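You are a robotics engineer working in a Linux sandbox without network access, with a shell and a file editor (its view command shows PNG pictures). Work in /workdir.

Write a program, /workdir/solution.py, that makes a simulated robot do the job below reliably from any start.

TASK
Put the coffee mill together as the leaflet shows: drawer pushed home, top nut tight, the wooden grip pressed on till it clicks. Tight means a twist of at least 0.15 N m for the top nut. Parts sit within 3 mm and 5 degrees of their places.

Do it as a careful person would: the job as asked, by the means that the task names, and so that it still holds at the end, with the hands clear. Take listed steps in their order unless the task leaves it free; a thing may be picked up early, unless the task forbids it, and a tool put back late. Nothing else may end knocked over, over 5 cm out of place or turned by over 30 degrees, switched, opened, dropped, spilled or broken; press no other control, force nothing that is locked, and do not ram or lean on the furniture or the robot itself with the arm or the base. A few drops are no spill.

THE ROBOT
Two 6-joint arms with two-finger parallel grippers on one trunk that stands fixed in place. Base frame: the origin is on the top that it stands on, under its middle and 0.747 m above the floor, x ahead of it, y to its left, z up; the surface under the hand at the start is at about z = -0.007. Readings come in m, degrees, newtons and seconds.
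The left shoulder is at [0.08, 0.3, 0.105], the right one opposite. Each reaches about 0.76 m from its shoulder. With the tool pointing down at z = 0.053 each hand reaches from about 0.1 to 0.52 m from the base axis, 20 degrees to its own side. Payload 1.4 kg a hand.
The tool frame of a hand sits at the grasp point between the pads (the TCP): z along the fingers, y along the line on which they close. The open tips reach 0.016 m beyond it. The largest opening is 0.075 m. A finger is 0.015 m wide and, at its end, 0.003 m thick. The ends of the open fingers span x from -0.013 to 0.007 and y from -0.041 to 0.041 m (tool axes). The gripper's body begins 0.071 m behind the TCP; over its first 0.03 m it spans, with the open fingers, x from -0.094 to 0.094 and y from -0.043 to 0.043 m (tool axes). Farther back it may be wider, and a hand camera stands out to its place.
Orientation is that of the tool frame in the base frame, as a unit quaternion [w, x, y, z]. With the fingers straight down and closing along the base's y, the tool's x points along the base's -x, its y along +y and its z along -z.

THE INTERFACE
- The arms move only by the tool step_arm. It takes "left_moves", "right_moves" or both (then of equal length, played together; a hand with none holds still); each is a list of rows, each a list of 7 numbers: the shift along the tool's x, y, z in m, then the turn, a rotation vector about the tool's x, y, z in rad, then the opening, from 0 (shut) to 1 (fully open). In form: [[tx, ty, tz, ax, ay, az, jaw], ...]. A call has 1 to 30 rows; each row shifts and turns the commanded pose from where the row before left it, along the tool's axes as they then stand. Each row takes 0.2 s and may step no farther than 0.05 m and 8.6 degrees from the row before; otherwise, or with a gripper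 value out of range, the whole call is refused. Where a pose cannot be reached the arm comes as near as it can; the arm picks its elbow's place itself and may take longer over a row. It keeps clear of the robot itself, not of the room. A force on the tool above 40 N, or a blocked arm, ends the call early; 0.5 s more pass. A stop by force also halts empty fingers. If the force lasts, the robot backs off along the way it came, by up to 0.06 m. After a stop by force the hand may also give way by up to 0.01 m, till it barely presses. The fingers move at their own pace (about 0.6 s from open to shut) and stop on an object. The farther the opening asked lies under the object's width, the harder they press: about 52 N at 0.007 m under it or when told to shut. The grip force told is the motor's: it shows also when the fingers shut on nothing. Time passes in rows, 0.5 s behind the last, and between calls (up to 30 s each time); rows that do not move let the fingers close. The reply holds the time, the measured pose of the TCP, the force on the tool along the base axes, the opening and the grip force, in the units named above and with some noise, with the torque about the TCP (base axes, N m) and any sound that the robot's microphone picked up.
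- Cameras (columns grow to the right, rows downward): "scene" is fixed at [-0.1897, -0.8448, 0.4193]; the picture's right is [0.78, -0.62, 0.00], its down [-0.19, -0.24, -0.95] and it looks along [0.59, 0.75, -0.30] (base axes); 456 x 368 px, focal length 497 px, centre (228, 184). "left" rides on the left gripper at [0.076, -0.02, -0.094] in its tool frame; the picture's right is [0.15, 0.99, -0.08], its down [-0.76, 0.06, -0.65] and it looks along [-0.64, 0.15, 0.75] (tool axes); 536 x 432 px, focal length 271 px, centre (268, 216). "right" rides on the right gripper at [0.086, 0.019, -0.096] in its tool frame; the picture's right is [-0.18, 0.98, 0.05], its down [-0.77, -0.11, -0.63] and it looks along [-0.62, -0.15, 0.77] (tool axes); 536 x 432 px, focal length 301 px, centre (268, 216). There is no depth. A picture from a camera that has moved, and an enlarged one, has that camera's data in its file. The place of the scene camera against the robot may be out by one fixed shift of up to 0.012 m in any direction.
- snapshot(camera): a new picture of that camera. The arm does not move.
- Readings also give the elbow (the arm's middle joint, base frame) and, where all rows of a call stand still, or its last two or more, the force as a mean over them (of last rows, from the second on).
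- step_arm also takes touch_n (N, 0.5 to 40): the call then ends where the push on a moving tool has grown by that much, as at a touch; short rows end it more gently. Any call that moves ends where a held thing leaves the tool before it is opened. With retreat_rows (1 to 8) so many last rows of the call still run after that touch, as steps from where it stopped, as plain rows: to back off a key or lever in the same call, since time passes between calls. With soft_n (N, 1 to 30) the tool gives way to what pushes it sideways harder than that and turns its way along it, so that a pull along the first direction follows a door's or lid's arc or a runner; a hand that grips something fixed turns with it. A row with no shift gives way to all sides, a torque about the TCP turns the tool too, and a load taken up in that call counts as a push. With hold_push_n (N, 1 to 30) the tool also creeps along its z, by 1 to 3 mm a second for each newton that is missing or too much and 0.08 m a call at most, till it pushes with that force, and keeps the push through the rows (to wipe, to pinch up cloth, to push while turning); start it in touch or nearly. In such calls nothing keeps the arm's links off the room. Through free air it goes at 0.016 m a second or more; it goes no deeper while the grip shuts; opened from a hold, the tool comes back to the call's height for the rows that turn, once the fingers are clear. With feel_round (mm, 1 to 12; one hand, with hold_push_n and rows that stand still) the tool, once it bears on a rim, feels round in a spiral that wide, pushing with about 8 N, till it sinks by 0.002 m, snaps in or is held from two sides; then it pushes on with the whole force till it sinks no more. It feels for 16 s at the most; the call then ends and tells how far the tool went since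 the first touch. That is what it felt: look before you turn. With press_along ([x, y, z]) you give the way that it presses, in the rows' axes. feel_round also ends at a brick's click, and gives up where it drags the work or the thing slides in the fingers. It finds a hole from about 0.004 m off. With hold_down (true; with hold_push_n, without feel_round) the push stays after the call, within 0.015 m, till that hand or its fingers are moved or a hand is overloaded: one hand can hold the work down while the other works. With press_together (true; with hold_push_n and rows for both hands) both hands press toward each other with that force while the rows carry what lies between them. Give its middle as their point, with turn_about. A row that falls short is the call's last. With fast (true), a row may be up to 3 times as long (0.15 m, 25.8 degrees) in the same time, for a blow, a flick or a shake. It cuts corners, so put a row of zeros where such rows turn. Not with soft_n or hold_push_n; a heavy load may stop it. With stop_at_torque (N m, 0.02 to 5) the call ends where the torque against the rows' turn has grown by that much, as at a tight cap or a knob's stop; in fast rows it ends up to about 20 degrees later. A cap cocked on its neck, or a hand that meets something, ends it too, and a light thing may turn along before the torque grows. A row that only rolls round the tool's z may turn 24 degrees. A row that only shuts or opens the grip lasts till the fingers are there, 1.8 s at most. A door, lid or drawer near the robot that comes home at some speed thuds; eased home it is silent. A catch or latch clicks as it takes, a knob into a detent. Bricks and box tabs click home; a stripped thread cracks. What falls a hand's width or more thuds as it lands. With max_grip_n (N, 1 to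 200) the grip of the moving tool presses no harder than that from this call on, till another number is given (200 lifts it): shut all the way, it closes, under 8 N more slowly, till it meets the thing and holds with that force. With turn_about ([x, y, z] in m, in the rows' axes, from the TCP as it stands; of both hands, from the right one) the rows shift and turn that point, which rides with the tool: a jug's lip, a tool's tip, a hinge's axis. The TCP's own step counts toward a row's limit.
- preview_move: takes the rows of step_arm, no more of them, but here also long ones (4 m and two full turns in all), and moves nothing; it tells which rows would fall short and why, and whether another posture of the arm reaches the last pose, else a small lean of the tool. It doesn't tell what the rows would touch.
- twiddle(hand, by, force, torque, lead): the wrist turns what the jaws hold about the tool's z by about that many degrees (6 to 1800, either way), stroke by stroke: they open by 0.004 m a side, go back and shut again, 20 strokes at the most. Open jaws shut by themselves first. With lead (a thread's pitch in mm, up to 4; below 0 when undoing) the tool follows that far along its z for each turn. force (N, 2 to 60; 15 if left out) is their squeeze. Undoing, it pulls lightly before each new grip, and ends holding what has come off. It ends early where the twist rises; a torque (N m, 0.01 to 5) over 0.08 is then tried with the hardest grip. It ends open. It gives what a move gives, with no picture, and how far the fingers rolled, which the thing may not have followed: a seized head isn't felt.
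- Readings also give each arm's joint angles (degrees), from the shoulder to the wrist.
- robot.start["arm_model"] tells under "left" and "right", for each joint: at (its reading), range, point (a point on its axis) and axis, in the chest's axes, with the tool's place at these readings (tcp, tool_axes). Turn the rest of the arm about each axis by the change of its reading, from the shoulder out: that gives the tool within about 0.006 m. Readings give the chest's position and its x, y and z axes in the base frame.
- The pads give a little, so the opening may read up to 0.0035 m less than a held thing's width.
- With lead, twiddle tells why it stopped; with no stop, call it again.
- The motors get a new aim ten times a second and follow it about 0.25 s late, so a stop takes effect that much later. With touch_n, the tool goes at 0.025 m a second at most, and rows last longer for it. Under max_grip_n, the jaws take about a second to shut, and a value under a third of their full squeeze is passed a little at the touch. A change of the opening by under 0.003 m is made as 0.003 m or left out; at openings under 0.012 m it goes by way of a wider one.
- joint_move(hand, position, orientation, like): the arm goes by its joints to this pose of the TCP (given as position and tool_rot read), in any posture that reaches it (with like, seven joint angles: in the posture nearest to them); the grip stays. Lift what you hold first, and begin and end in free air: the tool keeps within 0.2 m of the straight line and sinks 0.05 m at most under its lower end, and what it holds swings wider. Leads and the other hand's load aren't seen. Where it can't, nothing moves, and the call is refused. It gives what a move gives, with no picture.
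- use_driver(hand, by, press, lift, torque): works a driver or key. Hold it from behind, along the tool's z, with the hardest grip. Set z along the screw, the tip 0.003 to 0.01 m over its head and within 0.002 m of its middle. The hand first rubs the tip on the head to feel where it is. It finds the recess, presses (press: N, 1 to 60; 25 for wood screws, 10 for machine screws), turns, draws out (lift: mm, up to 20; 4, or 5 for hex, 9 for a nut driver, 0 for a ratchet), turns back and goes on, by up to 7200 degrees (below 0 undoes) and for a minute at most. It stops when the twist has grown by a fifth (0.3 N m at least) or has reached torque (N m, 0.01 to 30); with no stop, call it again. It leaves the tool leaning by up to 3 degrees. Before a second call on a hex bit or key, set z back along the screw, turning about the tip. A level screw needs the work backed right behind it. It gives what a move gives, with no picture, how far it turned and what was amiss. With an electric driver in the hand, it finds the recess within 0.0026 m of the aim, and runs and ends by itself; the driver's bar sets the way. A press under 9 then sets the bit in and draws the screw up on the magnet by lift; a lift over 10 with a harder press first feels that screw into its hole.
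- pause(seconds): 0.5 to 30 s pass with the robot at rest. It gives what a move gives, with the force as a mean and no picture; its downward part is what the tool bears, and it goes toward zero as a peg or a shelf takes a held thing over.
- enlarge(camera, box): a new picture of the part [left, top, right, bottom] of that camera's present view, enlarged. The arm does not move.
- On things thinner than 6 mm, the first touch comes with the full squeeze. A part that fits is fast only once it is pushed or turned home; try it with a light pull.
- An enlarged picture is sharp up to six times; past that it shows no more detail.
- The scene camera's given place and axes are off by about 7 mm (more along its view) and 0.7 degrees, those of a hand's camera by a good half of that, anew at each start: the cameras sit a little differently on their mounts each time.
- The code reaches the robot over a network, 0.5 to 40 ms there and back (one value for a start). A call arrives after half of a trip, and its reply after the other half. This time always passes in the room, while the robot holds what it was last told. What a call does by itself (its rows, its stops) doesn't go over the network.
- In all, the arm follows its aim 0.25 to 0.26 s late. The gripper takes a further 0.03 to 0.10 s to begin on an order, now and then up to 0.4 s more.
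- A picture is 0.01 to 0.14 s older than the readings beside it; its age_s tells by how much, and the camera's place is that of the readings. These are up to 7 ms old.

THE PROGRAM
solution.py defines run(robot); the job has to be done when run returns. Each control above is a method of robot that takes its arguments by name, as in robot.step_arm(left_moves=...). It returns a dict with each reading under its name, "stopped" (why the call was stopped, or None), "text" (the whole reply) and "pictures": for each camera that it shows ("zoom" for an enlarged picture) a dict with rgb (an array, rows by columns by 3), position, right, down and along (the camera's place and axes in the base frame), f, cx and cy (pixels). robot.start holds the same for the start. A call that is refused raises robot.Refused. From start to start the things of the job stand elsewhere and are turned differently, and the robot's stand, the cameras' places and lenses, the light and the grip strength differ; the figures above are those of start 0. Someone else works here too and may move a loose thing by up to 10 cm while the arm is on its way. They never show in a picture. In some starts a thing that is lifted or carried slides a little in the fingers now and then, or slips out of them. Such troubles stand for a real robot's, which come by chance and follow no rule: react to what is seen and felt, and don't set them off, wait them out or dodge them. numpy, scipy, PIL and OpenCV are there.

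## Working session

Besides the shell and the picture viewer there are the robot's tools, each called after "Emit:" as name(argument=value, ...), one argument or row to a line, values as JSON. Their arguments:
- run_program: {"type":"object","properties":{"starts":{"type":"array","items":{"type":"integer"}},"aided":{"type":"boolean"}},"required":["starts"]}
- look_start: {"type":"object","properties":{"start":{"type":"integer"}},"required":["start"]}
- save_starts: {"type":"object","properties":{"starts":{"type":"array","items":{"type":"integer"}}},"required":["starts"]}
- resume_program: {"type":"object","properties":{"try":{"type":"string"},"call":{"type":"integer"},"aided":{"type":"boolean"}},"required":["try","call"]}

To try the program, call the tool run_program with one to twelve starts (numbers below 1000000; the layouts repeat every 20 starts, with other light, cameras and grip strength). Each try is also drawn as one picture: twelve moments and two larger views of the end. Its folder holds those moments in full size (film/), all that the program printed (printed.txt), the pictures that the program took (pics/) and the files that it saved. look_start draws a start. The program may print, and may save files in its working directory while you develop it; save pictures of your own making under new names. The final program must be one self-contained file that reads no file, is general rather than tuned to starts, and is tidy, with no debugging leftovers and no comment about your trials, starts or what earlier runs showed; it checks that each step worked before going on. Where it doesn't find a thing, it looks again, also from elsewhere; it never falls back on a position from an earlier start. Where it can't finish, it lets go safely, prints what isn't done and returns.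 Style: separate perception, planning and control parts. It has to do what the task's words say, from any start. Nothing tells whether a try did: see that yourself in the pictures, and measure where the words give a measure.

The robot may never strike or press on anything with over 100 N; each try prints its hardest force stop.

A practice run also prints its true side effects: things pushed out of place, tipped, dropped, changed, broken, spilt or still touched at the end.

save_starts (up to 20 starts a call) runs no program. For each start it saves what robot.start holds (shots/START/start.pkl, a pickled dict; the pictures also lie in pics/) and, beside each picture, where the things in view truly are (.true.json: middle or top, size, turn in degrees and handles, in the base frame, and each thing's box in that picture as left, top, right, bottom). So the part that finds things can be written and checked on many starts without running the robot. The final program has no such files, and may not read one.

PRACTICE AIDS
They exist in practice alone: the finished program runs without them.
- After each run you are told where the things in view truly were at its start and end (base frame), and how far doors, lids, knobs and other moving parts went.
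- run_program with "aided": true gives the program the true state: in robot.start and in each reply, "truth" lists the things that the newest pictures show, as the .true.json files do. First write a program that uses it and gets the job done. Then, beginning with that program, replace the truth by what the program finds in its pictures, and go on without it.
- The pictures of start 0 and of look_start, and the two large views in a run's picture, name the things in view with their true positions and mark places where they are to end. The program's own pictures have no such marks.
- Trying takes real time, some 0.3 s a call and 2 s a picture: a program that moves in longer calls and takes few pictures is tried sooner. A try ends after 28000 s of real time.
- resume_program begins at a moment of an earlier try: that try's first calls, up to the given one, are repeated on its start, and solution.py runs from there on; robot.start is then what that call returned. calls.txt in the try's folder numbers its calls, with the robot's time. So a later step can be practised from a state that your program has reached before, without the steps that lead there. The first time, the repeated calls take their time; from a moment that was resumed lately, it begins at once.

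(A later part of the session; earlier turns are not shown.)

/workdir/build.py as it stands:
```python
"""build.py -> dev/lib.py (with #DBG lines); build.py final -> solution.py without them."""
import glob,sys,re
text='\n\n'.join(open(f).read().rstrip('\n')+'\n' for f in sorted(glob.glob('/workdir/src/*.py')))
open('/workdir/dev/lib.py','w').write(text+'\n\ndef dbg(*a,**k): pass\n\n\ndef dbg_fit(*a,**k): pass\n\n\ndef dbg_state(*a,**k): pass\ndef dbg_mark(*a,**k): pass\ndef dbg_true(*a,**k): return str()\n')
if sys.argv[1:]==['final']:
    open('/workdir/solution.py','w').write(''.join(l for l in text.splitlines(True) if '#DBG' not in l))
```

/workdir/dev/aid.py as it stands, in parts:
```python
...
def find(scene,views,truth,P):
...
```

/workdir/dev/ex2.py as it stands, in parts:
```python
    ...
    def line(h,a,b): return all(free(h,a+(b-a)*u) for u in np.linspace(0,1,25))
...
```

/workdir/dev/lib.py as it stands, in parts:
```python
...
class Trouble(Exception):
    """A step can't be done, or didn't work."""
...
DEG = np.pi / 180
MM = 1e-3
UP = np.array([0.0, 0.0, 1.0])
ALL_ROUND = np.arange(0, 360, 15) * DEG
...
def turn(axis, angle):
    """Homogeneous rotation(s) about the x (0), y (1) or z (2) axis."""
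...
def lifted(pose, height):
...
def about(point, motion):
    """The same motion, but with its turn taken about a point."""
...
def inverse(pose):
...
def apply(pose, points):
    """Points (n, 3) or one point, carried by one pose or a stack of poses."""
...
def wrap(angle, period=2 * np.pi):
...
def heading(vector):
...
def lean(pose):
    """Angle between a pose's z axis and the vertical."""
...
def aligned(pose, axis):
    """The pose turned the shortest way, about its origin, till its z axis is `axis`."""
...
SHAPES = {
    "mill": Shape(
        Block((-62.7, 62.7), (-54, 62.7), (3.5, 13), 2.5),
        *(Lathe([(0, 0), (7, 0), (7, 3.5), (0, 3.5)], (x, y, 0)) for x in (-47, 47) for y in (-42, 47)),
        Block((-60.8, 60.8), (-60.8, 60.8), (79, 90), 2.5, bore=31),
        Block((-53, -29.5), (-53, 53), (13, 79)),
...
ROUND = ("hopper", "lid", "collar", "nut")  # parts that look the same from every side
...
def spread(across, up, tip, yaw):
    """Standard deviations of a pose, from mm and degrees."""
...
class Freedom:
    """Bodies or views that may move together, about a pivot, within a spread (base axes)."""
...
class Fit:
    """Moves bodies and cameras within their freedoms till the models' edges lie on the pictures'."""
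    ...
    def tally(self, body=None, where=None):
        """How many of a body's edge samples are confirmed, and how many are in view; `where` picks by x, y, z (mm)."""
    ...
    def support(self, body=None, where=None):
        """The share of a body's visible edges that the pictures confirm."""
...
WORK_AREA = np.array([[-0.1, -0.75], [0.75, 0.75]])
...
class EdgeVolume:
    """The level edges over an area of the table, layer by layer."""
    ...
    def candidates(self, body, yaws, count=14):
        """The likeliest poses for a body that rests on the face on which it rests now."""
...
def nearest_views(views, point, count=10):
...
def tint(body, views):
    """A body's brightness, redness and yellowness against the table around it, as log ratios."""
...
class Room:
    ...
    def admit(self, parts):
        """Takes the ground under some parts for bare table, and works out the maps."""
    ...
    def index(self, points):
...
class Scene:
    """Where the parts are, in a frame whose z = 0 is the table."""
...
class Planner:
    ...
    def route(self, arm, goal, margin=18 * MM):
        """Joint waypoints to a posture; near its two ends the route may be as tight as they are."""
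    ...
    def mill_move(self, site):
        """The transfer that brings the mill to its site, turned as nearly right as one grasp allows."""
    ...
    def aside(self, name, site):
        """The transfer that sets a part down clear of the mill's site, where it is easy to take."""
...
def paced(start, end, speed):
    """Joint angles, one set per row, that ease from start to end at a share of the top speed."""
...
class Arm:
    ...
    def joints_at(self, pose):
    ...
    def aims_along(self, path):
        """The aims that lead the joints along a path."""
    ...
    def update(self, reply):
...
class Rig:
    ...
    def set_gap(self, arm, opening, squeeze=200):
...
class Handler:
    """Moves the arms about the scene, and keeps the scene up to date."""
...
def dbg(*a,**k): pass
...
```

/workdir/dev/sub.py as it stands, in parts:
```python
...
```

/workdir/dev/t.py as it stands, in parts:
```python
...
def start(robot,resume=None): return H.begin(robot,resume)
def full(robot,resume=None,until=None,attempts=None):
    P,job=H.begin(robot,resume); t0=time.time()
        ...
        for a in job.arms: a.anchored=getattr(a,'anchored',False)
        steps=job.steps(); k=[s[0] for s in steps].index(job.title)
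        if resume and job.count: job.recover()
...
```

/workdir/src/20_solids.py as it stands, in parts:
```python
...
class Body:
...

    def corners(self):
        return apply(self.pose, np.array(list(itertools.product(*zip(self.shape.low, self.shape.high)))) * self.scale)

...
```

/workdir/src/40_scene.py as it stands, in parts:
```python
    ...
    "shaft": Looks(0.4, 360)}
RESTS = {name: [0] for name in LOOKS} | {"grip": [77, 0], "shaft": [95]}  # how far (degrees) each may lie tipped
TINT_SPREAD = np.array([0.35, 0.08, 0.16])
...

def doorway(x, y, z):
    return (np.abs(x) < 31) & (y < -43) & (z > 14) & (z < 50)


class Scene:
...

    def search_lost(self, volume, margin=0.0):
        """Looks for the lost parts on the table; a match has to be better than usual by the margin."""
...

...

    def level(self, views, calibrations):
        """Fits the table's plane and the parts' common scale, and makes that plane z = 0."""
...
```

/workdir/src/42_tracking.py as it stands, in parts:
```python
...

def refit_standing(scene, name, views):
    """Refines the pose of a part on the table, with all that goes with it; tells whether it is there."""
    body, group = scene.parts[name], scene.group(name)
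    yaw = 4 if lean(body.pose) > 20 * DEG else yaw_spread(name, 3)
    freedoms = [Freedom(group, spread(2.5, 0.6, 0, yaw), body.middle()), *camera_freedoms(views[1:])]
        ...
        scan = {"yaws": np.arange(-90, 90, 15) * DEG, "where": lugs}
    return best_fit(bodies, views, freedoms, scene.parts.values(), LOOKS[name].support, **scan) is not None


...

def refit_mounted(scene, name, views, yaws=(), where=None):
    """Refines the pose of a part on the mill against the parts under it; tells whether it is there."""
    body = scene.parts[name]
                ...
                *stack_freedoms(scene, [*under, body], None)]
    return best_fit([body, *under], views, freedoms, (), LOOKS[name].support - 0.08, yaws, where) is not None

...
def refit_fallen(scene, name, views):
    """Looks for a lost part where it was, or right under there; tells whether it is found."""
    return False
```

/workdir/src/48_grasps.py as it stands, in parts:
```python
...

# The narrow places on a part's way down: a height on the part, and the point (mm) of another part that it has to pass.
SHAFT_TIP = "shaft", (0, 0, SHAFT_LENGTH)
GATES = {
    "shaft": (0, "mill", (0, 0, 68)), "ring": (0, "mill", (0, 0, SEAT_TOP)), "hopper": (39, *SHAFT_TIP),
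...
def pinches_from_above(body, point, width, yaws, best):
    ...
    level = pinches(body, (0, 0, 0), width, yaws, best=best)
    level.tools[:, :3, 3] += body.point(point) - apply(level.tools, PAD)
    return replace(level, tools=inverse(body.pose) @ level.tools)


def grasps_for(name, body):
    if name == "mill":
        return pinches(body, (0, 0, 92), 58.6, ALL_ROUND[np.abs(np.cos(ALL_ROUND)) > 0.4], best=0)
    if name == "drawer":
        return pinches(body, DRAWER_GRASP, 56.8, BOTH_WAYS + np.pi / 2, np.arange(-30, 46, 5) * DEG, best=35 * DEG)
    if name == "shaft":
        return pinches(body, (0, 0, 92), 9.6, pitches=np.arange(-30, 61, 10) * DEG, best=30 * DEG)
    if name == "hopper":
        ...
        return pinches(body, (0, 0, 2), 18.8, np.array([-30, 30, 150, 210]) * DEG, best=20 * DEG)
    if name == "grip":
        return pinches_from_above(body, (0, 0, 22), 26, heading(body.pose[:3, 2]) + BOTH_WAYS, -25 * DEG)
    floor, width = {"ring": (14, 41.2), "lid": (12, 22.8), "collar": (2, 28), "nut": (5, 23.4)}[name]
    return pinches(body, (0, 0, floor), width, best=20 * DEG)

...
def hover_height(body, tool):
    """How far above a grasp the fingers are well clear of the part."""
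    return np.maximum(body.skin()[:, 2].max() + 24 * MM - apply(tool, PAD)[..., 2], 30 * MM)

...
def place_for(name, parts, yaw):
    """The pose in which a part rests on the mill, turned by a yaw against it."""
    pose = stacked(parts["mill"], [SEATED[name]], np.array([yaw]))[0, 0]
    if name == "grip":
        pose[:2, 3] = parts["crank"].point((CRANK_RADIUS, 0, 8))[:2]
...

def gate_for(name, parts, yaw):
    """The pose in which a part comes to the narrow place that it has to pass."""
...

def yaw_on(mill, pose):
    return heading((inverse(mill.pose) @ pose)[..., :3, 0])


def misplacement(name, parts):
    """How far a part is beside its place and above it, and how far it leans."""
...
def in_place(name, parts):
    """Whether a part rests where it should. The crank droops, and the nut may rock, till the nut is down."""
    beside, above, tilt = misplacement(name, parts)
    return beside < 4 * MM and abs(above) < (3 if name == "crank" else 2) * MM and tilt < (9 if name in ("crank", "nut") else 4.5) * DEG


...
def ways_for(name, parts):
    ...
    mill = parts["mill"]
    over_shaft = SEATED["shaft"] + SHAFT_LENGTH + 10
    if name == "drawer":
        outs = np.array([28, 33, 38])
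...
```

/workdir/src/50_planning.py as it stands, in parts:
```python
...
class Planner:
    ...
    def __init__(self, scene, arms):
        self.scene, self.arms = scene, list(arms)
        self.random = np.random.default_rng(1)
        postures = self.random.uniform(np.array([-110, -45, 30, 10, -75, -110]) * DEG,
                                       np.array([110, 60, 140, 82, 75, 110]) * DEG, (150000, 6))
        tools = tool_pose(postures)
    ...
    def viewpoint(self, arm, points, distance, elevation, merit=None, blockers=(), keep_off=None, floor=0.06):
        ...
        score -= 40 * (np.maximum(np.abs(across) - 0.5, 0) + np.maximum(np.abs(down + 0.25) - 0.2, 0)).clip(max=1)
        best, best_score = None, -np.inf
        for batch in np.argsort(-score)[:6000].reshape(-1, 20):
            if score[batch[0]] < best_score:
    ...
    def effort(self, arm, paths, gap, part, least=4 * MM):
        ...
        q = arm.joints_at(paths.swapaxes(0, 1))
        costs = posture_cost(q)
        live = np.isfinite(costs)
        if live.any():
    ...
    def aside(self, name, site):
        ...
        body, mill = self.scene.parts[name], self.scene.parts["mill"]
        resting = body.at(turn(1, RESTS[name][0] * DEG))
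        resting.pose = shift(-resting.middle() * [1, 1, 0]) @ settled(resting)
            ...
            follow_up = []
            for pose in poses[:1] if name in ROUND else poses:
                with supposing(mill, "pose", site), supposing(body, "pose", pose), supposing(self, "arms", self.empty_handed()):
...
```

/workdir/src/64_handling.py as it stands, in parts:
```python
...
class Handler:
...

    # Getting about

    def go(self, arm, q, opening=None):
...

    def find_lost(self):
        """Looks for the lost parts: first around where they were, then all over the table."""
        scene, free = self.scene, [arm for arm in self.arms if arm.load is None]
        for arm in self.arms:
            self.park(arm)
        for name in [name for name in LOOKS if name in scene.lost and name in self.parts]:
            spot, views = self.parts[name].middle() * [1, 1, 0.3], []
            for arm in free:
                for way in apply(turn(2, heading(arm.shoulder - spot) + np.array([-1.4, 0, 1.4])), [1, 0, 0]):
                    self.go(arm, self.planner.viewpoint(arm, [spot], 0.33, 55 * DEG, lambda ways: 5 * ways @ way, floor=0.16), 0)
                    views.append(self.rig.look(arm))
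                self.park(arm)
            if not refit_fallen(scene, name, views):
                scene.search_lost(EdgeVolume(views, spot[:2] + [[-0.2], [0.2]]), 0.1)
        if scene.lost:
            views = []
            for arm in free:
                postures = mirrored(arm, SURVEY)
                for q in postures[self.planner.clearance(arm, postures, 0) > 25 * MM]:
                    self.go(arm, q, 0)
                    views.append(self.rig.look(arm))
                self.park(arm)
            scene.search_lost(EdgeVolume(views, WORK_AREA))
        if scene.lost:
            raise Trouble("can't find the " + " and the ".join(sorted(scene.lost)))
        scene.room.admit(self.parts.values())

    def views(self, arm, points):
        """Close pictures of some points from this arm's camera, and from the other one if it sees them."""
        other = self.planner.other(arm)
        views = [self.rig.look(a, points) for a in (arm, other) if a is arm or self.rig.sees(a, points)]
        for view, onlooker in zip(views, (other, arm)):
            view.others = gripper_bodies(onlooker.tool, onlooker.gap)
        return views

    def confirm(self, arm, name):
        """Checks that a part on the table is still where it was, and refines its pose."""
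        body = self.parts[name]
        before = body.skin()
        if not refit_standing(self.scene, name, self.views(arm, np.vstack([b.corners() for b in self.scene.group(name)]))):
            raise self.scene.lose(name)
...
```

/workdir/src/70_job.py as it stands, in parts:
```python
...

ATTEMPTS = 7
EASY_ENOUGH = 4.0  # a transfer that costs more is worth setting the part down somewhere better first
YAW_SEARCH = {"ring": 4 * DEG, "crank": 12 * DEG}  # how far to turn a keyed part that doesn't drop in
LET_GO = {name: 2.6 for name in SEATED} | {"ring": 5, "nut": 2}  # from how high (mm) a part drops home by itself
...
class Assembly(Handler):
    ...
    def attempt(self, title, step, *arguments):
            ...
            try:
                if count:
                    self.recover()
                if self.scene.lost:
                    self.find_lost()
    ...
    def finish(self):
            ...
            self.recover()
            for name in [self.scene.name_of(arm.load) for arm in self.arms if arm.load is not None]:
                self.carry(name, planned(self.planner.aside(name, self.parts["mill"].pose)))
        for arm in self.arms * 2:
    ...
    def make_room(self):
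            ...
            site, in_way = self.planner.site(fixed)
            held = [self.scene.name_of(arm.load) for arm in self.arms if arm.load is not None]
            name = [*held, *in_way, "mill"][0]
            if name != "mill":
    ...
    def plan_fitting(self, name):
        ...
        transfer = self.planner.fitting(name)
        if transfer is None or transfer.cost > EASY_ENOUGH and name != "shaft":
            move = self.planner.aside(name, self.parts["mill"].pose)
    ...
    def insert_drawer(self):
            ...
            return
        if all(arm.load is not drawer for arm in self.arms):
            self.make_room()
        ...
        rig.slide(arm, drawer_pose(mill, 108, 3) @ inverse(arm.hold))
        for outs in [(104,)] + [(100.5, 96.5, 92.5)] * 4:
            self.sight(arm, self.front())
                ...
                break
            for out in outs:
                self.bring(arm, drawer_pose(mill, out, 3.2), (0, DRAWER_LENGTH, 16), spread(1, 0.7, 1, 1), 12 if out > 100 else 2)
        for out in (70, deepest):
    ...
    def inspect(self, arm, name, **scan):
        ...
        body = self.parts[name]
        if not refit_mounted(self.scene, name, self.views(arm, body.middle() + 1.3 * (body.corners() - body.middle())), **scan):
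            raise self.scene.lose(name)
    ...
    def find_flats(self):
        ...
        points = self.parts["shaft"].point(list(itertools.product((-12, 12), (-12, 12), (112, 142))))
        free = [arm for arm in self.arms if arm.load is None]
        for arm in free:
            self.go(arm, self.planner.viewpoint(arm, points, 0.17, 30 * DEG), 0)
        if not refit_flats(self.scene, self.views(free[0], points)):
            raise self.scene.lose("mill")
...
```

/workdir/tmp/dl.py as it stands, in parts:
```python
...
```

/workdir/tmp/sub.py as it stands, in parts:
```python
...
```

```bash
cd /workdir && ./py - <<'E'
from sub import sub
f='src/70_job.py'
sub(f,'''        for outs in [(104,)] + [(100.5, 96.5, 92.5)] * 4:''','''        for entry in [[(104, 3.5)]] + [DRAWER_ENTRY] * 4:''')
sub(f,'''            for out in outs:
                self.bring(arm, drawer_pose(mill, out, 3.2), (0,''','''            for out, up in entry:
                self.bring(arm, drawer_pose(mill, out, up), (0,''')
sub(f,'''YAW_SEARCH =''','''DRAWER_ENTRY = [(100.5, 3.3), (96, 3.3), (94, 0), (91, 1)]  # out and up (mm): against the lintel, onto the sill, in
YAW_SEARCH =''')
sub(f,'''                if count:
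                    self.recover()
''','''                self.planner.whim = 0.5 * max(count - 1, 0)
                if count:
                    self.recover()
                if count in (3, 6):
                    self.scene.lost |= set(self.loose_parts())
''')
sub(f,'ATTEMPTS = 7','ATTEMPTS = 9')
sub(f,'''            for name in [self.scene.name_of(arm.load) for arm in self.arms if arm.load is not None]:''','''            for name in self.held_parts():''')
sub(f,'''            held = [self.scene.name_of(arm.load) for arm in self.arms if arm.load is not None]
''','''            held = self.held_parts()
''')
sub(f,'''        if all(arm.load is not drawer for arm in self.arms):''','''        if "drawer" not in self.held_parts():''')
sub(f,'''EASY_ENOUGH and name != "shaft":''','''EASY_ENOUGH and len(self.scene.group(name)) == 1:''')
sub(f,'''        free = [arm for arm in self.arms if arm.load is None]
        for arm in free:
            self.go(arm, self.planner.viewpoint(arm, points, 0.17, 30 * DEG), 0)
        if not refit_flats(self.scene, self.views(free[0], points)):''','''        if not refit_flats(self.scene, self.close_up(points, 0.17, 30 * DEG)):''')
sub(f,'''self.views(arm, body.middle() + 1.3 * (body.corners() - body.middle()))''','''self.views(arm, body.corners(1.3))''')
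sub('src/20_solids.py','''    def corners(self):
        return apply(self.pose, np.array(list(itertools.product(*zip(self.shape.low, self.shape.high)))) * self.scale)''','''    def corners(self, growth=1.0):
        corners = self.point(np.array(list(itertools.product(*zip(self.shape.low, self.shape.high)))) / MM)
        return self.middle() + growth * (corners - self.middle())''')

f='src/64_handling.py'
s=open(f).read()
a=s.index('    def find_lost(self):'); b=s.index('    def views(self')
s=s[:a]+'''    def find_lost(self):
        """Looks for the lost parts: where they may have dropped in, around where they were, and all over the table."""
        scene = self.scene
        for look in (self.look_in_seat, self.look_around, self.look_everywhere):
            for name in LOOKS:
                if name in scene.lost and (name in self.parts or look == self.look_everywhere):
                    look(name)
        scene.room.admit(self.parts.values())

    def look_in_seat(self, name):
        body = self.parts[name]
        for seat in seats_for(name, self.parts):
            last_seen, body.pose = body.pose, seat
            if refit_fallen(self.scene, name, self.close_up(body.corners(1.5), 0.22, 35 * DEG)):
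                self.scene.lost.discard(name)
                self.scene.stack += [body] * in_place(name, self.parts)
                return
            body.pose = last_seen

    def look_around(self, name):
        spot, views = self.parts[name].middle() * [1, 1, 0.3], []
        for arm in self.arms:
            self.park(arm)
        for arm in self.free_arms():
            for way in apply(turn(2, heading(arm.shoulder - spot) + np.array([-1.4, 0, 1.4])), [1, 0, 0]):
                self.go(arm, self.planner.viewpoint(arm, [spot], 0.33, 55 * DEG, lambda ways: 5 * ways @ way, floor=0.16), 0)
                views.append(self.rig.look(arm))
            self.park(arm)
        self.pick_out(EdgeVolume(views, spot[:2] + [[-0.2], [0.2]]))

    def look_everywhere(self, name):
        views = []
        for arm in self.free_arms():
            postures = mirrored(arm, SURVEY)
            for q in postures[self.planner.clearance(arm, postures, 0) > 25 * MM]:
                self.go(arm, q, 0)
                views.append(self.rig.look(arm))
            self.park(arm)
        self.pick_out(EdgeVolume(views, WORK_AREA))
        if name in self.scene.lost:
            raise Trouble(f"can't find the {name}")

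    def pick_out(self, volume):
        """Searches some pictures for the lost parts, and takes a closer look at each find."""
        for name in self.scene.search_lost(volume):
            views = self.close_up(self.parts[name].corners(1.5), 0.3, 50 * DEG, floor=0.16)
            if not refit_standing(self.scene, name, views, 0.1):
                self.scene.lose(name)

    def close_up(self, points, distance, elevation, floor=0.06):
        for arm in self.free_arms():
            self.go(arm, self.planner.viewpoint(arm, points, distance, elevation, None, self.scene.stack, floor=floor), 0)
        return self.views(self.free_arms()[0], points)

'''+s[b:]
s=s.replace('''    # Getting about
''','''    def free_arms(self):
        return [arm for arm in self.arms if arm.load is None]

    def held_parts(self):
        return [self.scene.name_of(arm.load) for arm in self.arms if arm.load is not None]

    def loose_parts(self):
        """The parts that rest on the table by themselves."""
        return [name for name, body in self.parts.items() if body not in self.scene.stack
                and name not in self.held_parts() and body.skin()[:, 2].min() < 4 * MM]

    # Getting about
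''')
open(f,'w').write(s)

f='src/40_scene.py'
s=open(f).read()
a=s.index('    def search_lost('); b=s.index('    def level(')
s=s[:a]+'''    def search_lost(self, volume):
        """Looks for the lost parts on the table; returns the names of those that it finds."""
        names = []
        for name in LOOKS:
            if name in self.lost and (found := self.search(name, volume)):
                self.put(name, found)
                names.append(name)
        return names

    def search(self, name, volume):
        """The best match for a part that lies on the table, or None."""
        looks = LOOKS[name]
        best, best_score = None, looks.support
        for tip in RESTS[name]:
            if best_score > looks.support + 0.25 * (name in self.parts or name == "grip"):
                break
            model = Body(SHAPES[name], turn(1, tip * DEG), self.parts["mill"].scale if "mill" in self.parts else 1.0)
            model.pose = settled(model)
            step = 3 * MM / norm(model.corners()[0] - model.middle())
            for pose in volume.candidates(model, np.arange(0, (360 if tip % 180 else looks.period) * DEG, step)):
                for body, score in self.matches(name, model.at(pose), volume.views):
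                    score -= 0.03 * (tip != RESTS[name][0])
                    if score > best_score:
                        best, best_score = body, score
        dbg("search", name, best_score, None if best is None else np.r_[best.middle() / MM, lean(best.pose) / DEG])  #DBG
        return best

    def matches(self, name, guess, views):
        """Fits a part from a guess at its pose, in each of the turns that look alike; yields it with its score."""
        looks, group, middle = LOOKS[name], self.group(name), guess.middle()
        others = [body for other, body in self.parts.items() if body not in group and other not in self.lost]
        views = nearest_views(views, middle, 20 if name == "mill" else 9)
        if len(views) < 2 or any(other.distance(guess.skin()).min() < -1.5 * MM or norm(other.middle() - middle) < 12 * MM
                                 for other in others):
            return
        odd = norm((tint(guess, views) - looks.tint) / TINT_SPREAD) if looks.tint else 0
        twins = 2 if lying(guess) else looks.twins
        for yaw in np.arange(twins if odd < 7 else 0) * 2 * np.pi / twins:
            body = guess.at(about(middle, turn(2, yaw)) @ guess.pose)
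            bodies = [body] + [rider.at(body.pose @ inverse(group[0].pose) @ rider.pose) for rider in group[1:]]
            freedom = Freedom(bodies, spread(3, 2, 0, 5 if lying(guess) or looks.period > 1 else 0), middle)
            fit = Fit(bodies, views, [freedom], others, 0.015 * ("mill" not in self.parts)).run()
            score = fit.support() - 0.06 * max(odd - 2, 0)
            if name == "mill" and len(bodies) > 1:
                score -= 0.1 * abs(wrap(yaw_on(group[0], body.pose)))
            elif name == "mill":
                confirmed, visible = fit.tally(where=doorway)
                score += 0.3 * (confirmed - 0.35 * visible) / (visible + 40)
            dbg("candidate", name, middle / MM, lean(body.pose) / DEG, fit.support(), score, level=3)  #DBG
            yield body, score

'''+s[b:]
s=s.replace('''RESTS = {name: [0] for name in LOOKS} | {"grip": [77, 0], "shaft": [95]}  # how far (degrees) each may lie tipped''','''RESTS = {name: [0] for name in LOOKS} | {  # how far (degrees) each part may lie tipped, the likeliest first
    "grip": [77, 0], "shaft": [95], "nut": [0, 90, 180], "collar": [0, 90], "ring": [0, 90]}''')
s=s.replace('''def doorway(''','''def lying(body):
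    return abs(body.pose[2, 2]) < 0.8


def yaw_on(mill, pose):
    return heading((inverse(mill.pose) @ pose)[..., :3, 0])


def doorway(''')
open(f,'w').write(s)

f='src/42_tracking.py'
sub(f,'def refit_standing(scene, name, views):','def refit_standing(scene, name, views, margin=0.0):')
sub(f,'4 if lean(body.pose) > 20 * DEG else','4 if lying(body) else')
sub(f,'LOOKS[name].support, **scan)','LOOKS[name].support + margin, **scan)')
sub(f,'''    """Looks for a lost part where it was, or right under there; tells whether it is found."""
    return False''','''    """Fits a part that may have dropped into its seat, or nearly; tells whether it is there."""
    if len(scene.group(name)) > 1:
        return refit_standing(scene, name, views, 0.05)
    scan = {"ring": (np.arange(-90, 90, 15) * DEG, lugs), "crank": (ALL_ROUND, None)}.get(name, ((), None))
    return refit_mounted(scene, name, views, *scan, margin=0.05)''')
sub(f,'where=None):\n    """Refines the pose of a part on the mill','where=None, margin=-0.08):\n    """Refines the pose of a part on the mill')
sub(f,'LOOKS[name].support - 0.08, yaws','LOOKS[name].support + margin, yaws')

f='src/48_grasps.py'
sub(f,'''def yaw_on(mill, pose):
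    return heading((inverse(mill.pose) @ pose)[..., :3, 0])


''','')
sub(f,'''    level.tools[:, :3, 3] += body.point(point) - apply(level.tools, PAD)
''','''    level.tools[:, :3, 3] += np.maximum(body.point(point) - apply(level.tools, PAD), [-np.inf, -np.inf, 0.5 * MM])
''')
sub(f,'''def grasps_for(name, body):
''','''def grasps_for(name, body):
    if name in WAISTS and lean(body.pose) > 40 * DEG:
        yaws = heading(body.pose[:3, 2]) + BOTH_WAYS if lying(body) else ALL_ROUND
        return pinches_from_above(body, *WAISTS[name], yaws, -25 * DEG)
''')
sub(f,'''    if name == "grip":
        return pinches_from_above(body, (0, 0, 22), 26, heading(body.pose[:3, 2]) + BOTH_WAYS, -25 * DEG)
    floor, width = {"ring": (14, 41.2), "lid": (12, 22.8), "collar": (2, 28), "nut": (5, 23.4)}[name]
''','''    floor, width = {"ring": (14, 41.2), "lid": (12, 22.8), "collar": (2, 28), "nut": (5, 23.4), "grip": (14, 26)}[name]
''')
sub(f,'''    if name == "grip":
        yaws = heading(body.pose[:3, 2]) + np.array([-25, 25, 155, 205]) * DEG
        return [pinches_from_above(body, (0, 0, 22), 26, yaws, 0)]''','''    if name in WAISTS and lying(body):
        return [pinches_from_above(body, *WAISTS[name], heading(body.pose[:3, 2]) + np.array([-25, 25, 155, 205]) * DEG, 0)]''')
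sub(f,'''

# The narrow places''','''OVER_SHAFT = SEATED["shaft"] + SHAFT_LENGTH + 10
WAISTS = {  # where (mm) to take a part that has tipped over, and how wide it is there
    "grip": ((0, 0, 22), 26), "shaft": ((0, 0, 80), 9.6), "nut": ((0, 0, 11), 23.4), "collar": ((0, 0, 7), 28),
    "ring": ((0, 0, 20), 41.2)}

# The narrow places''')
sub(f,'''    """How far above a grasp the fingers are well clear of the part."""
    return np.maximum(body.skin()[:, 2].max() + 24 * MM - apply(tool, PAD)[..., 2], 30 * MM)''','''    """How far above a grasp the fingers are well clear of the part, and a part on the mill has come off."""
    off = ((SEAT_TOP + 14 if body.shape is SHAPES["shaft"] else OVER_SHAFT) * MM - body.pose[2, 3]) * (body.pose[2, 3] > 0.05)
    return np.maximum(body.skin()[:, 2].max() + 24 * MM - apply(tool, PAD)[..., 2], max(off, 30 * MM))''')
sub(f,'''    over_shaft = SEATED["shaft"] + SHAFT_LENGTH + 10
''','')
s=open(f).read().replace('over_shaft','OVER_SHAFT'); open(f,'w').write(s)
sub(f,'''    pose = stacked(parts["mill"], [SEATED[name]], np.array([yaw]))[0, 0]
''','''    if name == "drawer":
        return drawer_pose(parts["mill"], np.clip(drawer_out(parts["mill"], parts[name].pose), 0, 60))
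    pose = stacked(parts["mill"], [SEATED[name]], np.array([yaw]))[0, 0]
''')
sub(f,'''def gate_for(''','''def seats_for(name, parts):
    """The poses, on the mill or in the holder, that a part may have dropped into from where it was last seen."""
    body, seats = parts[name], []
    if name in (*SEATED, "drawer"):
        seats.append(place_for(name, parts, yaw_on(parts["mill"], body.pose)))
    if name == "shaft":
        seats.append(lifted(parts["holder"].pose, SHAFT_IN_HOLDER))
    return [seat for seat in seats if norm((seat - body.pose)[:2, 3]) < 0.03]


def gate_for(''')
sub(f,'''    """Whether a part rests where it should. The crank droops, and the nut may rock, till the nut is down."""
    beside, above, tilt = misplacement(name, parts)
    return beside < 4 * MM and abs(above) < (3 if name == "crank" else 2) * MM and tilt < (9 if name in ("crank", "nut") else 4.5) * DEG''','''    """Whether a part rests where it should. The crank droops, and the nut may rock, till the nut is down."""
    beside, above, tilt = misplacement(name, parts)
    loose = name in ("crank", "nut", "drawer")
    return bool(beside < 4 * MM and -(10 if name == "nut" else 3) * MM < above < (2.3 + loose) * MM and tilt < (5 + 4 * loose) * DEG)''')

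f='src/50_planning.py'
sub(f,'''        self.random = np.random.default_rng(1)
''','''        self.random = np.random.default_rng(1)
        self.whim = 0.0  # how much chance goes into the choices, so that one that keeps failing isn't repeated
''')
sub(f,'''        best, best_score = None, -np.inf
        for batch''','''        score += self.random.uniform(0, 2 * self.whim, len(score))
        best, best_score = None, -np.inf
        for batch''')
sub(f,'''        costs = posture_cost(q)
        live''','''        costs = posture_cost(q) + self.random.uniform(0, self.whim, len(paths))
        live''')
sub(f,'''        resting = body.at(turn(1, RESTS[name][0] * DEG))''','''        tip = min(RESTS[name], key=lambda tip: abs(tip * DEG - lean(body.pose)))
        resting = body.at(turn(1, min(tip, 110) * DEG))  # what is upside down is tipped onto its side''')
sub(f,'poses[:1] if name in ROUND else poses','poses[:1] if name in ROUND and not tip else poses')
sub('dev/t.py',"        steps=job.steps();","        job.planner.whim=0\n        steps=job.steps();")
E
python3 build.py && cat tmp/d5.py | head -40
```

```text
from dl import *
log=[]; lib.dbg=lambda *a,**k: log.append(a)
for n in map(int,sys.argv[1:]):
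    V,P,T,R=load(n); t0=time.time(); E=EdgeVolume(V,WORK_AREA); line=[]; S=Scene()
    for k in list(LOOKS)[:-1]:
        log.clear(); b=S.parts[k]=S.search(k,E)
        if b is None: print(k,log)
        d=norm((b.middle()-R[k].middle())[:2]); dy=wrap(heading(b.pose[:3,0])-heading(R[k].pose[:3,0]),{'holder':np.pi/2,'ring':np.pi}.get(k,2*np.pi))/DEG*(k not in ROUND)
        oth=max([a[3]-a[4] for a in log[:-1] if norm(a[2]*MM-b.middle())>.015],default=0)
        line.append('%s%s %02.0f/%02.0f'%(k[:3],' !d%.0f y%.0f'%(d/MM,dy) if d>.003 or abs(dy)>6 else '',log[-1][2]*100,oth*100))
        if k=='nut': line.append(str([a[2][:2].round() for a in log[:-1] if a[3]-a[4]==oth and oth>.5]))
        if k=='mill': line.append(str(np.sort([int(100*a[5]) for a in log[:4]])))
    P=apply(S.level(V,{id(v.calibration):v.calibration for v in V}.values()),P)
    S.parts['shaft']=Body(SHAPES['shaft'],lifted(S.parts['holder'].pose,SHAFT_IN_HOLDER),S.parts['holder'].scale)
    S.room=Room(V,P,list(S.parts.values())); S.stack=[S.parts['mill']]
    print(n,' '.join(line),'%.0fs'%(time.time()-t0),flush=True)
    harness.Pk(open(f'tmp/sc_{n}.pkl','wb')).dump(S)
```

```bash
cd /workdir && cat > tmp/d5.py <<'E'
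from dl import *
log=[]; lib.dbg=lambda *a,**k: log.append(a)
for n in map(int,sys.argv[1:]):
    V,P,T,R=load(n); t0=time.time(); E=EdgeVolume(V,WORK_AREA); line=[]; S=Scene(); S.lost=set(LOOKS)
    for v in V: v.others=[]
    for k in list(LOOKS)[:-1]:
        log.clear(); b=S.search(k,E)
        if b is None: print(k,log)
        S.put(k,b)
        d=norm((b.middle()-R[k].middle())[:2]); dy=wrap(heading(b.pose[:3,0])-heading(R[k].pose[:3,0]),{'holder':np.pi/2,'ring':np.pi}.get(k,2*np.pi))/DEG*(k not in ROUND)
        oth=max([a[5] for a in log[:-1] if norm(a[2]*MM-b.middle())>.015],default=0)
        line.append('%s%s %02.0f/%02.0f'%(k[:2],' !d%.0f y%.0f'%(d/MM,dy) if d>.003 or abs(dy)>6 or (lean(b.pose)>.3)!=(k=='grip') else '',log[-1][2]*100,oth*100))
        if k=='mill': line.append(str(np.sort([int(100*a[5]) for a in log[:4]])[-2]))
    print(n,' '.join(line),'%.0fs'%(time.time()-t0),flush=True)
E
./par tmp/d5.py | sort -n
./py - <<'E'
from sub import sub
sub('src/70_job.py','''                self.carry(name, planned(self.planner.aside(name, self.parts["mill"].pose)))''','''                site = aligned(settled(self.parts["mill"]), UP)
                self.carry(name, planned(self.planner.mill_move(site) if name == "mill" else self.planner.aside(name, site)))''')
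sub('dev/t.py','def full(robot,resume=None,until=None,attempts=None):','''def dropper(drops):
    enter=Handler.enter
    def f(s,arm,way,opening=None):
        name=s.scene.name_of(arm.load) if arm.load is not None else None
        if name not in drops: return enter(s,arm,way,opening)
        share=drops.pop(name); route=s.planner.route(arm,arm.joints_at(way[0]))
        path=np.vstack([paced(a,b,.9) for a,b in itertools.pairwise([arm.q,*route])]); k=int(share*len(path)); path=path[:k+3]
        rows=arm.rows(arm.aims_along(path))
        for r in rows[-4:]: r[6]=min(1,(arm.gap+.012)/.075)
        for i in range(0,len(rows),30): s.rig.reply=s.rig.robot.step_arm(**{arm.side+'_moves':rows[i:i+30]})
        arm.update(s.rig.reply); dbg('TEXT dropped',name,arm.load.pose[:3,3]/MM); s.rig.set_gap(arm,0)
        raise Trouble('dropped')
    Handler.enter=f
def full(robot,resume=None,until=None,attempts=None,drops=None):
    if drops: dropper(dict(drops))''')
E
python3 build.py; ./st "until='tighten',drops=dict(drawer=.5,shaft=.3,ring=.5,hopper=.5,lid=.5,collar=.5,crank=.5,nut=.5)"
```

```text
0 mi 76/00 55 ho 58/00 li 78/00 dr 70/00 cr 71/17 co 68/25 ho 88/43 gr 89/48 nu 86/10 ri 64/29 21s
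1 mi 67/00 54 ho 52/00 li 73/00 dr 66/30 cr 63/00 co 75/25 ho 81/38 gr 88/45 nu 75/31 ri 45/23 19s
2 mi 76/00 62 ho 65/00 li 81/00 dr 66/00 cr 78/21 co 76/22 ho 87/40 gr 94/56 nu 71/04 ri 55/18 18s
3 mi 74/00 64 ho 56/00 li 80/00 dr 68/00 cr 70/23 co 74/23 ho 84/38 gr 96/44 nu 72/29 ri 57/29 20s
4 mi 76/00 66 ho 65/00 li 82/00 dr 71/32 cr 75/19 co 81/22 ho 89/43 gr 89/52 nu 74/13 ri 65/31 21s
5 mi 71/00 54 ho 65/00 li 84/00 dr 69/00 cr 74/00 co 75/30 ho 89/47 gr 91/52 nu 83/14 ri 61/30 18s
6 mi 73/00 60 ho 64/00 li 86/00 dr 73/00 cr 75/00 co 87/31 ho 87/41 gr 89/45 nu 83/23 ri 60/16 19s
7 mi 80/00 60 ho 67/00 li 87/00 dr 76/00 cr 74/00 co 75/25 ho 88/44 gr 86/49 nu 73/24 ri 68/18 19s
8 mi 60/00 56 ho 55/00 li 74/00 dr 67/00 cr !d19 y2 54/00 co 63/24 ho 78/29 gr 75/37 nu 58/24 ri !d3 y-2 59/33 20s
9 mi 79/00 66 ho 58/00 li 85/00 dr !d3 y-0 74/32 cr 70/05 co 86/22 ho 82/42 gr 97/36 nu 80/28 ri 64/24 19s
10 mi 76/00 62 ho 55/00 li 82/00 dr 73/00 cr 73/22 co 72/22 ho 89/34 gr 93/46 nu 75/29 ri 59/21 20s
11 mi 72/00 61 ho 58/00 li 84/00 dr 68/00 cr 61/29 co 75/23 ho 85/62 gr 92/34 nu 69/24 ri 63/23 19s
12 mi 79/00 67 ho 64/00 li 86/00 dr 77/00 cr 73/11 co 82/26 ho 89/47 gr 87/34 nu 80/24 ri 69/29 20s
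13 mi 79/00 67 ho 62/00 li 86/00 dr 79/39 cr 72/00 co 74/25 ho 88/39 gr 93/51 nu 83/31 ri 68/25 20s
14 mi 70/00 58 ho 68/00 li 85/00 dr 68/00 cr 69/00 co 71/25 ho 84/23 gr 87/45 nu 74/06 ri 51/28 19s
15 mi 74/00 66 ho 65/00 li 81/00 dr 79/00 cr 71/19 co 85/00 ho 85/51 gr 90/49 nu 79/18 ri 62/34 19s
16 mi 73/00 61 ho 62/00 li 87/25 dr 71/00 cr 78/21 co 78/30 ho 86/48 gr 97/43 nu 81/33 ri 65/20 20s
17 mi 65/00 50 ho 47/00 li 73/00 dr 56/00 cr 68/00 co 70/21 ho 88/52 gr 81/37 nu 65/25 ri 47/-6 18s
18 mi 70/00 56 ho 63/00 li 86/00 dr 69/00 cr 69/00 co 75/24 ho 86/26 gr 85/43 nu 79/10 ri 61/26 20s
19 mi 76/00 61 ho 61/00 li 85/00 dr 77/00 cr 72/32 co 75/23 ho 85/42 gr 92/45 nu 72/17 ri 66/22 19s
```

Emit:
run_program(
  starts=[5,6],
  aided=true,
)

```text
start 5: the program ran to its end; ended at 2293 s after 1219 calls; force stops 0; side effects: none; picture: runs/039_start5/film.png
truly, at the start (base frame, m): mill body middle [0.332, -0.029, 0.042], turned 118.0 degrees; mill drawer middle [0.267, 0.219, 0.008], turned 64.0 degrees; burr shaft middle [0.472, -0.112, 0.065], turned 34.0 degrees; ring burr middle [0.262, -0.254, 0.002], turned 35.0 degrees; copper hopper middle [0.274, 0.364, 0.021], turned 57.0 degrees; hopper lid middle [0.373, 0.163, 0.002], turned -96.0 degrees; thrust collar middle [0.48, -0.226, -0.003], turned 108.0 degrees; crank middle [0.358, -0.287, 0.005], turned -13.0 degrees; top nut middle [0.16, -0.15, 0.0], turned 66.0 degrees; tube cap middle [0.445, 0.424, 0.0], turned -88.0 degrees; tube cap middle [0.377, 0.434, 0.0], turned -79.0 degrees; burr holder middle [0.472, -0.112, 0.003], turned -104.0 degrees; tube cap middle [0.305, 0.485, 0.0], turned -105.0 degrees; tube cap middle [0.537, 0.469, 0.0], turned -102.0 degrees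; scrap tray middle [0.388, -0.529, 0.008], turned -72.0 degrees; tube cap middle [0.384, 0.534, 0.0], turned -80.0 degrees
truly, at the end (base frame, m): 
To put the drawer in: dropped.
To put the shaft on: dropped.
To put the shaft on: the shaft isn't where it was.
To put the shaft on: can't find the shaft.
To put the shaft on: the shaft has shifted.
To put the ring on: dropped.
To put the hopper on: dropped.
To put the hopper on: can't find the hopper.
To put the hopper on: can't find the hopper.
To put the hopper on: the thing looked for isn't in view.
To put the hopper on: can't find the hopper.
To put the hopper on: can't find the hopper.
To put the hopper on: the thing looked for isn't in view.
To put the hopper on: the thing looked for isn't in view.
To put the hopper on: the thing looked for isn't in view.
GAVE UP put the hopper on it didn't work in 9 attempts
1219 calls 1593s

start 6: the program ran to its end; ended at 2405 s after 1252 calls; force stops 0; side effects: none; picture: runs/039_start6/film.png
truly, at the start (base frame, m): mill body middle [0.405, -0.061, 0.05], turned 104.0 degrees; mill drawer middle [0.291, 0.072, 0.016], turned 104.0 degrees; burr shaft middle [0.437, -0.176, 0.074], turned -90.0 degrees; ring burr middle [0.29, -0.121, 0.009], turned 105.0 degrees; copper hopper middle [0.425, 0.227, 0.029], turned 52.0 degrees; hopper lid middle [0.427, 0.08, 0.01], turned -22.0 degrees; thrust collar middle [0.228, -0.128, 0.004], turned -95.0 degrees; crank middle [0.354, -0.302, 0.013], turned -141.0 degrees; top nut middle [0.199, -0.227, 0.008], turned 174.0 degrees; crank grip middle [0.128, -0.162, 0.011], turned -174.0 degrees; tube cap middle [0.397, 0.321, 0.007], turned -55.0 degrees; tube cap middle [0.301, 0.371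, 0.007], turned -130.0 degrees; burr holder middle [0.437, -0.176, 0.011], turned -82.0 degrees; tube cap middle [0.394, 0.44, 0.007], turned -88.0 degrees; tube cap middle [0.329, 0.438, 0.007], turned -88.0 degrees; tube cap middle [0.469, 0.464, 0.007], turned -58.0 degrees
truly, at the end (base frame, m): mill body middle [0.26, 0.025, 0.05], turned 180.0 degrees; burr shaft middle [0.26, 0.026, 0.128], turned -63.0 degrees; ring burr middle [0.26, 0.026, 0.099], turned 180.0 degrees; copper hopper middle [0.412, 0.049, 0.039], turned 14.0 degrees; hopper lid middle [0.425, 0.079, 0.01], turned -3.0 degrees; thrust collar middle [0.228, -0.128, 0.004], turned -95.0 degrees; top nut middle [0.199, -0.227, 0.008], turned 174.0 degrees; crank grip middle [0.128, -0.162, 0.011], turned -174.0 degrees; leaflet middle [0.627, -0.018, 0.123], turned -88.0 degrees; burr holder middle [0.439, -0.176, 0.011], turned -82.0 degrees; tube cap middle [0.397, 0.321, 0.007], turned -55.0 degrees; tube cap middle [0.301, 0.371, 0.007], turned -130.0 degrees; tube cap middle [0.394, 0.44, 0.007], turned -88.0 degrees; tube cap middle [0.329, 0.438, 0.007], turned -88.0 degrees; tube cap middle [0.217, 0.402, 0.007], turned -45.0 degrees; tube cap middle [0.469, 0.464, 0.007], turned -58.0 degrees
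To put the drawer in: dropped.
To put the shaft on: dropped.
To put the ring on: dropped.
To put the hopper on: dropped.
To put the hopper on: can't find the hopper.
To put the hopper on: can't find the hopper.
To put the hopper on: the thing looked for isn't in view.
To put the hopper on: the thing looked for isn't in view.
To put the hopper on: can't find the hopper.
To put the hopper on: the thing looked for isn't in view.
To put the hopper on: can't find the hopper.
To put the hopper on: can't find the hopper.
GAVE UP put the hopper on it didn't work in 9 attempts
1252 calls 1661s
```

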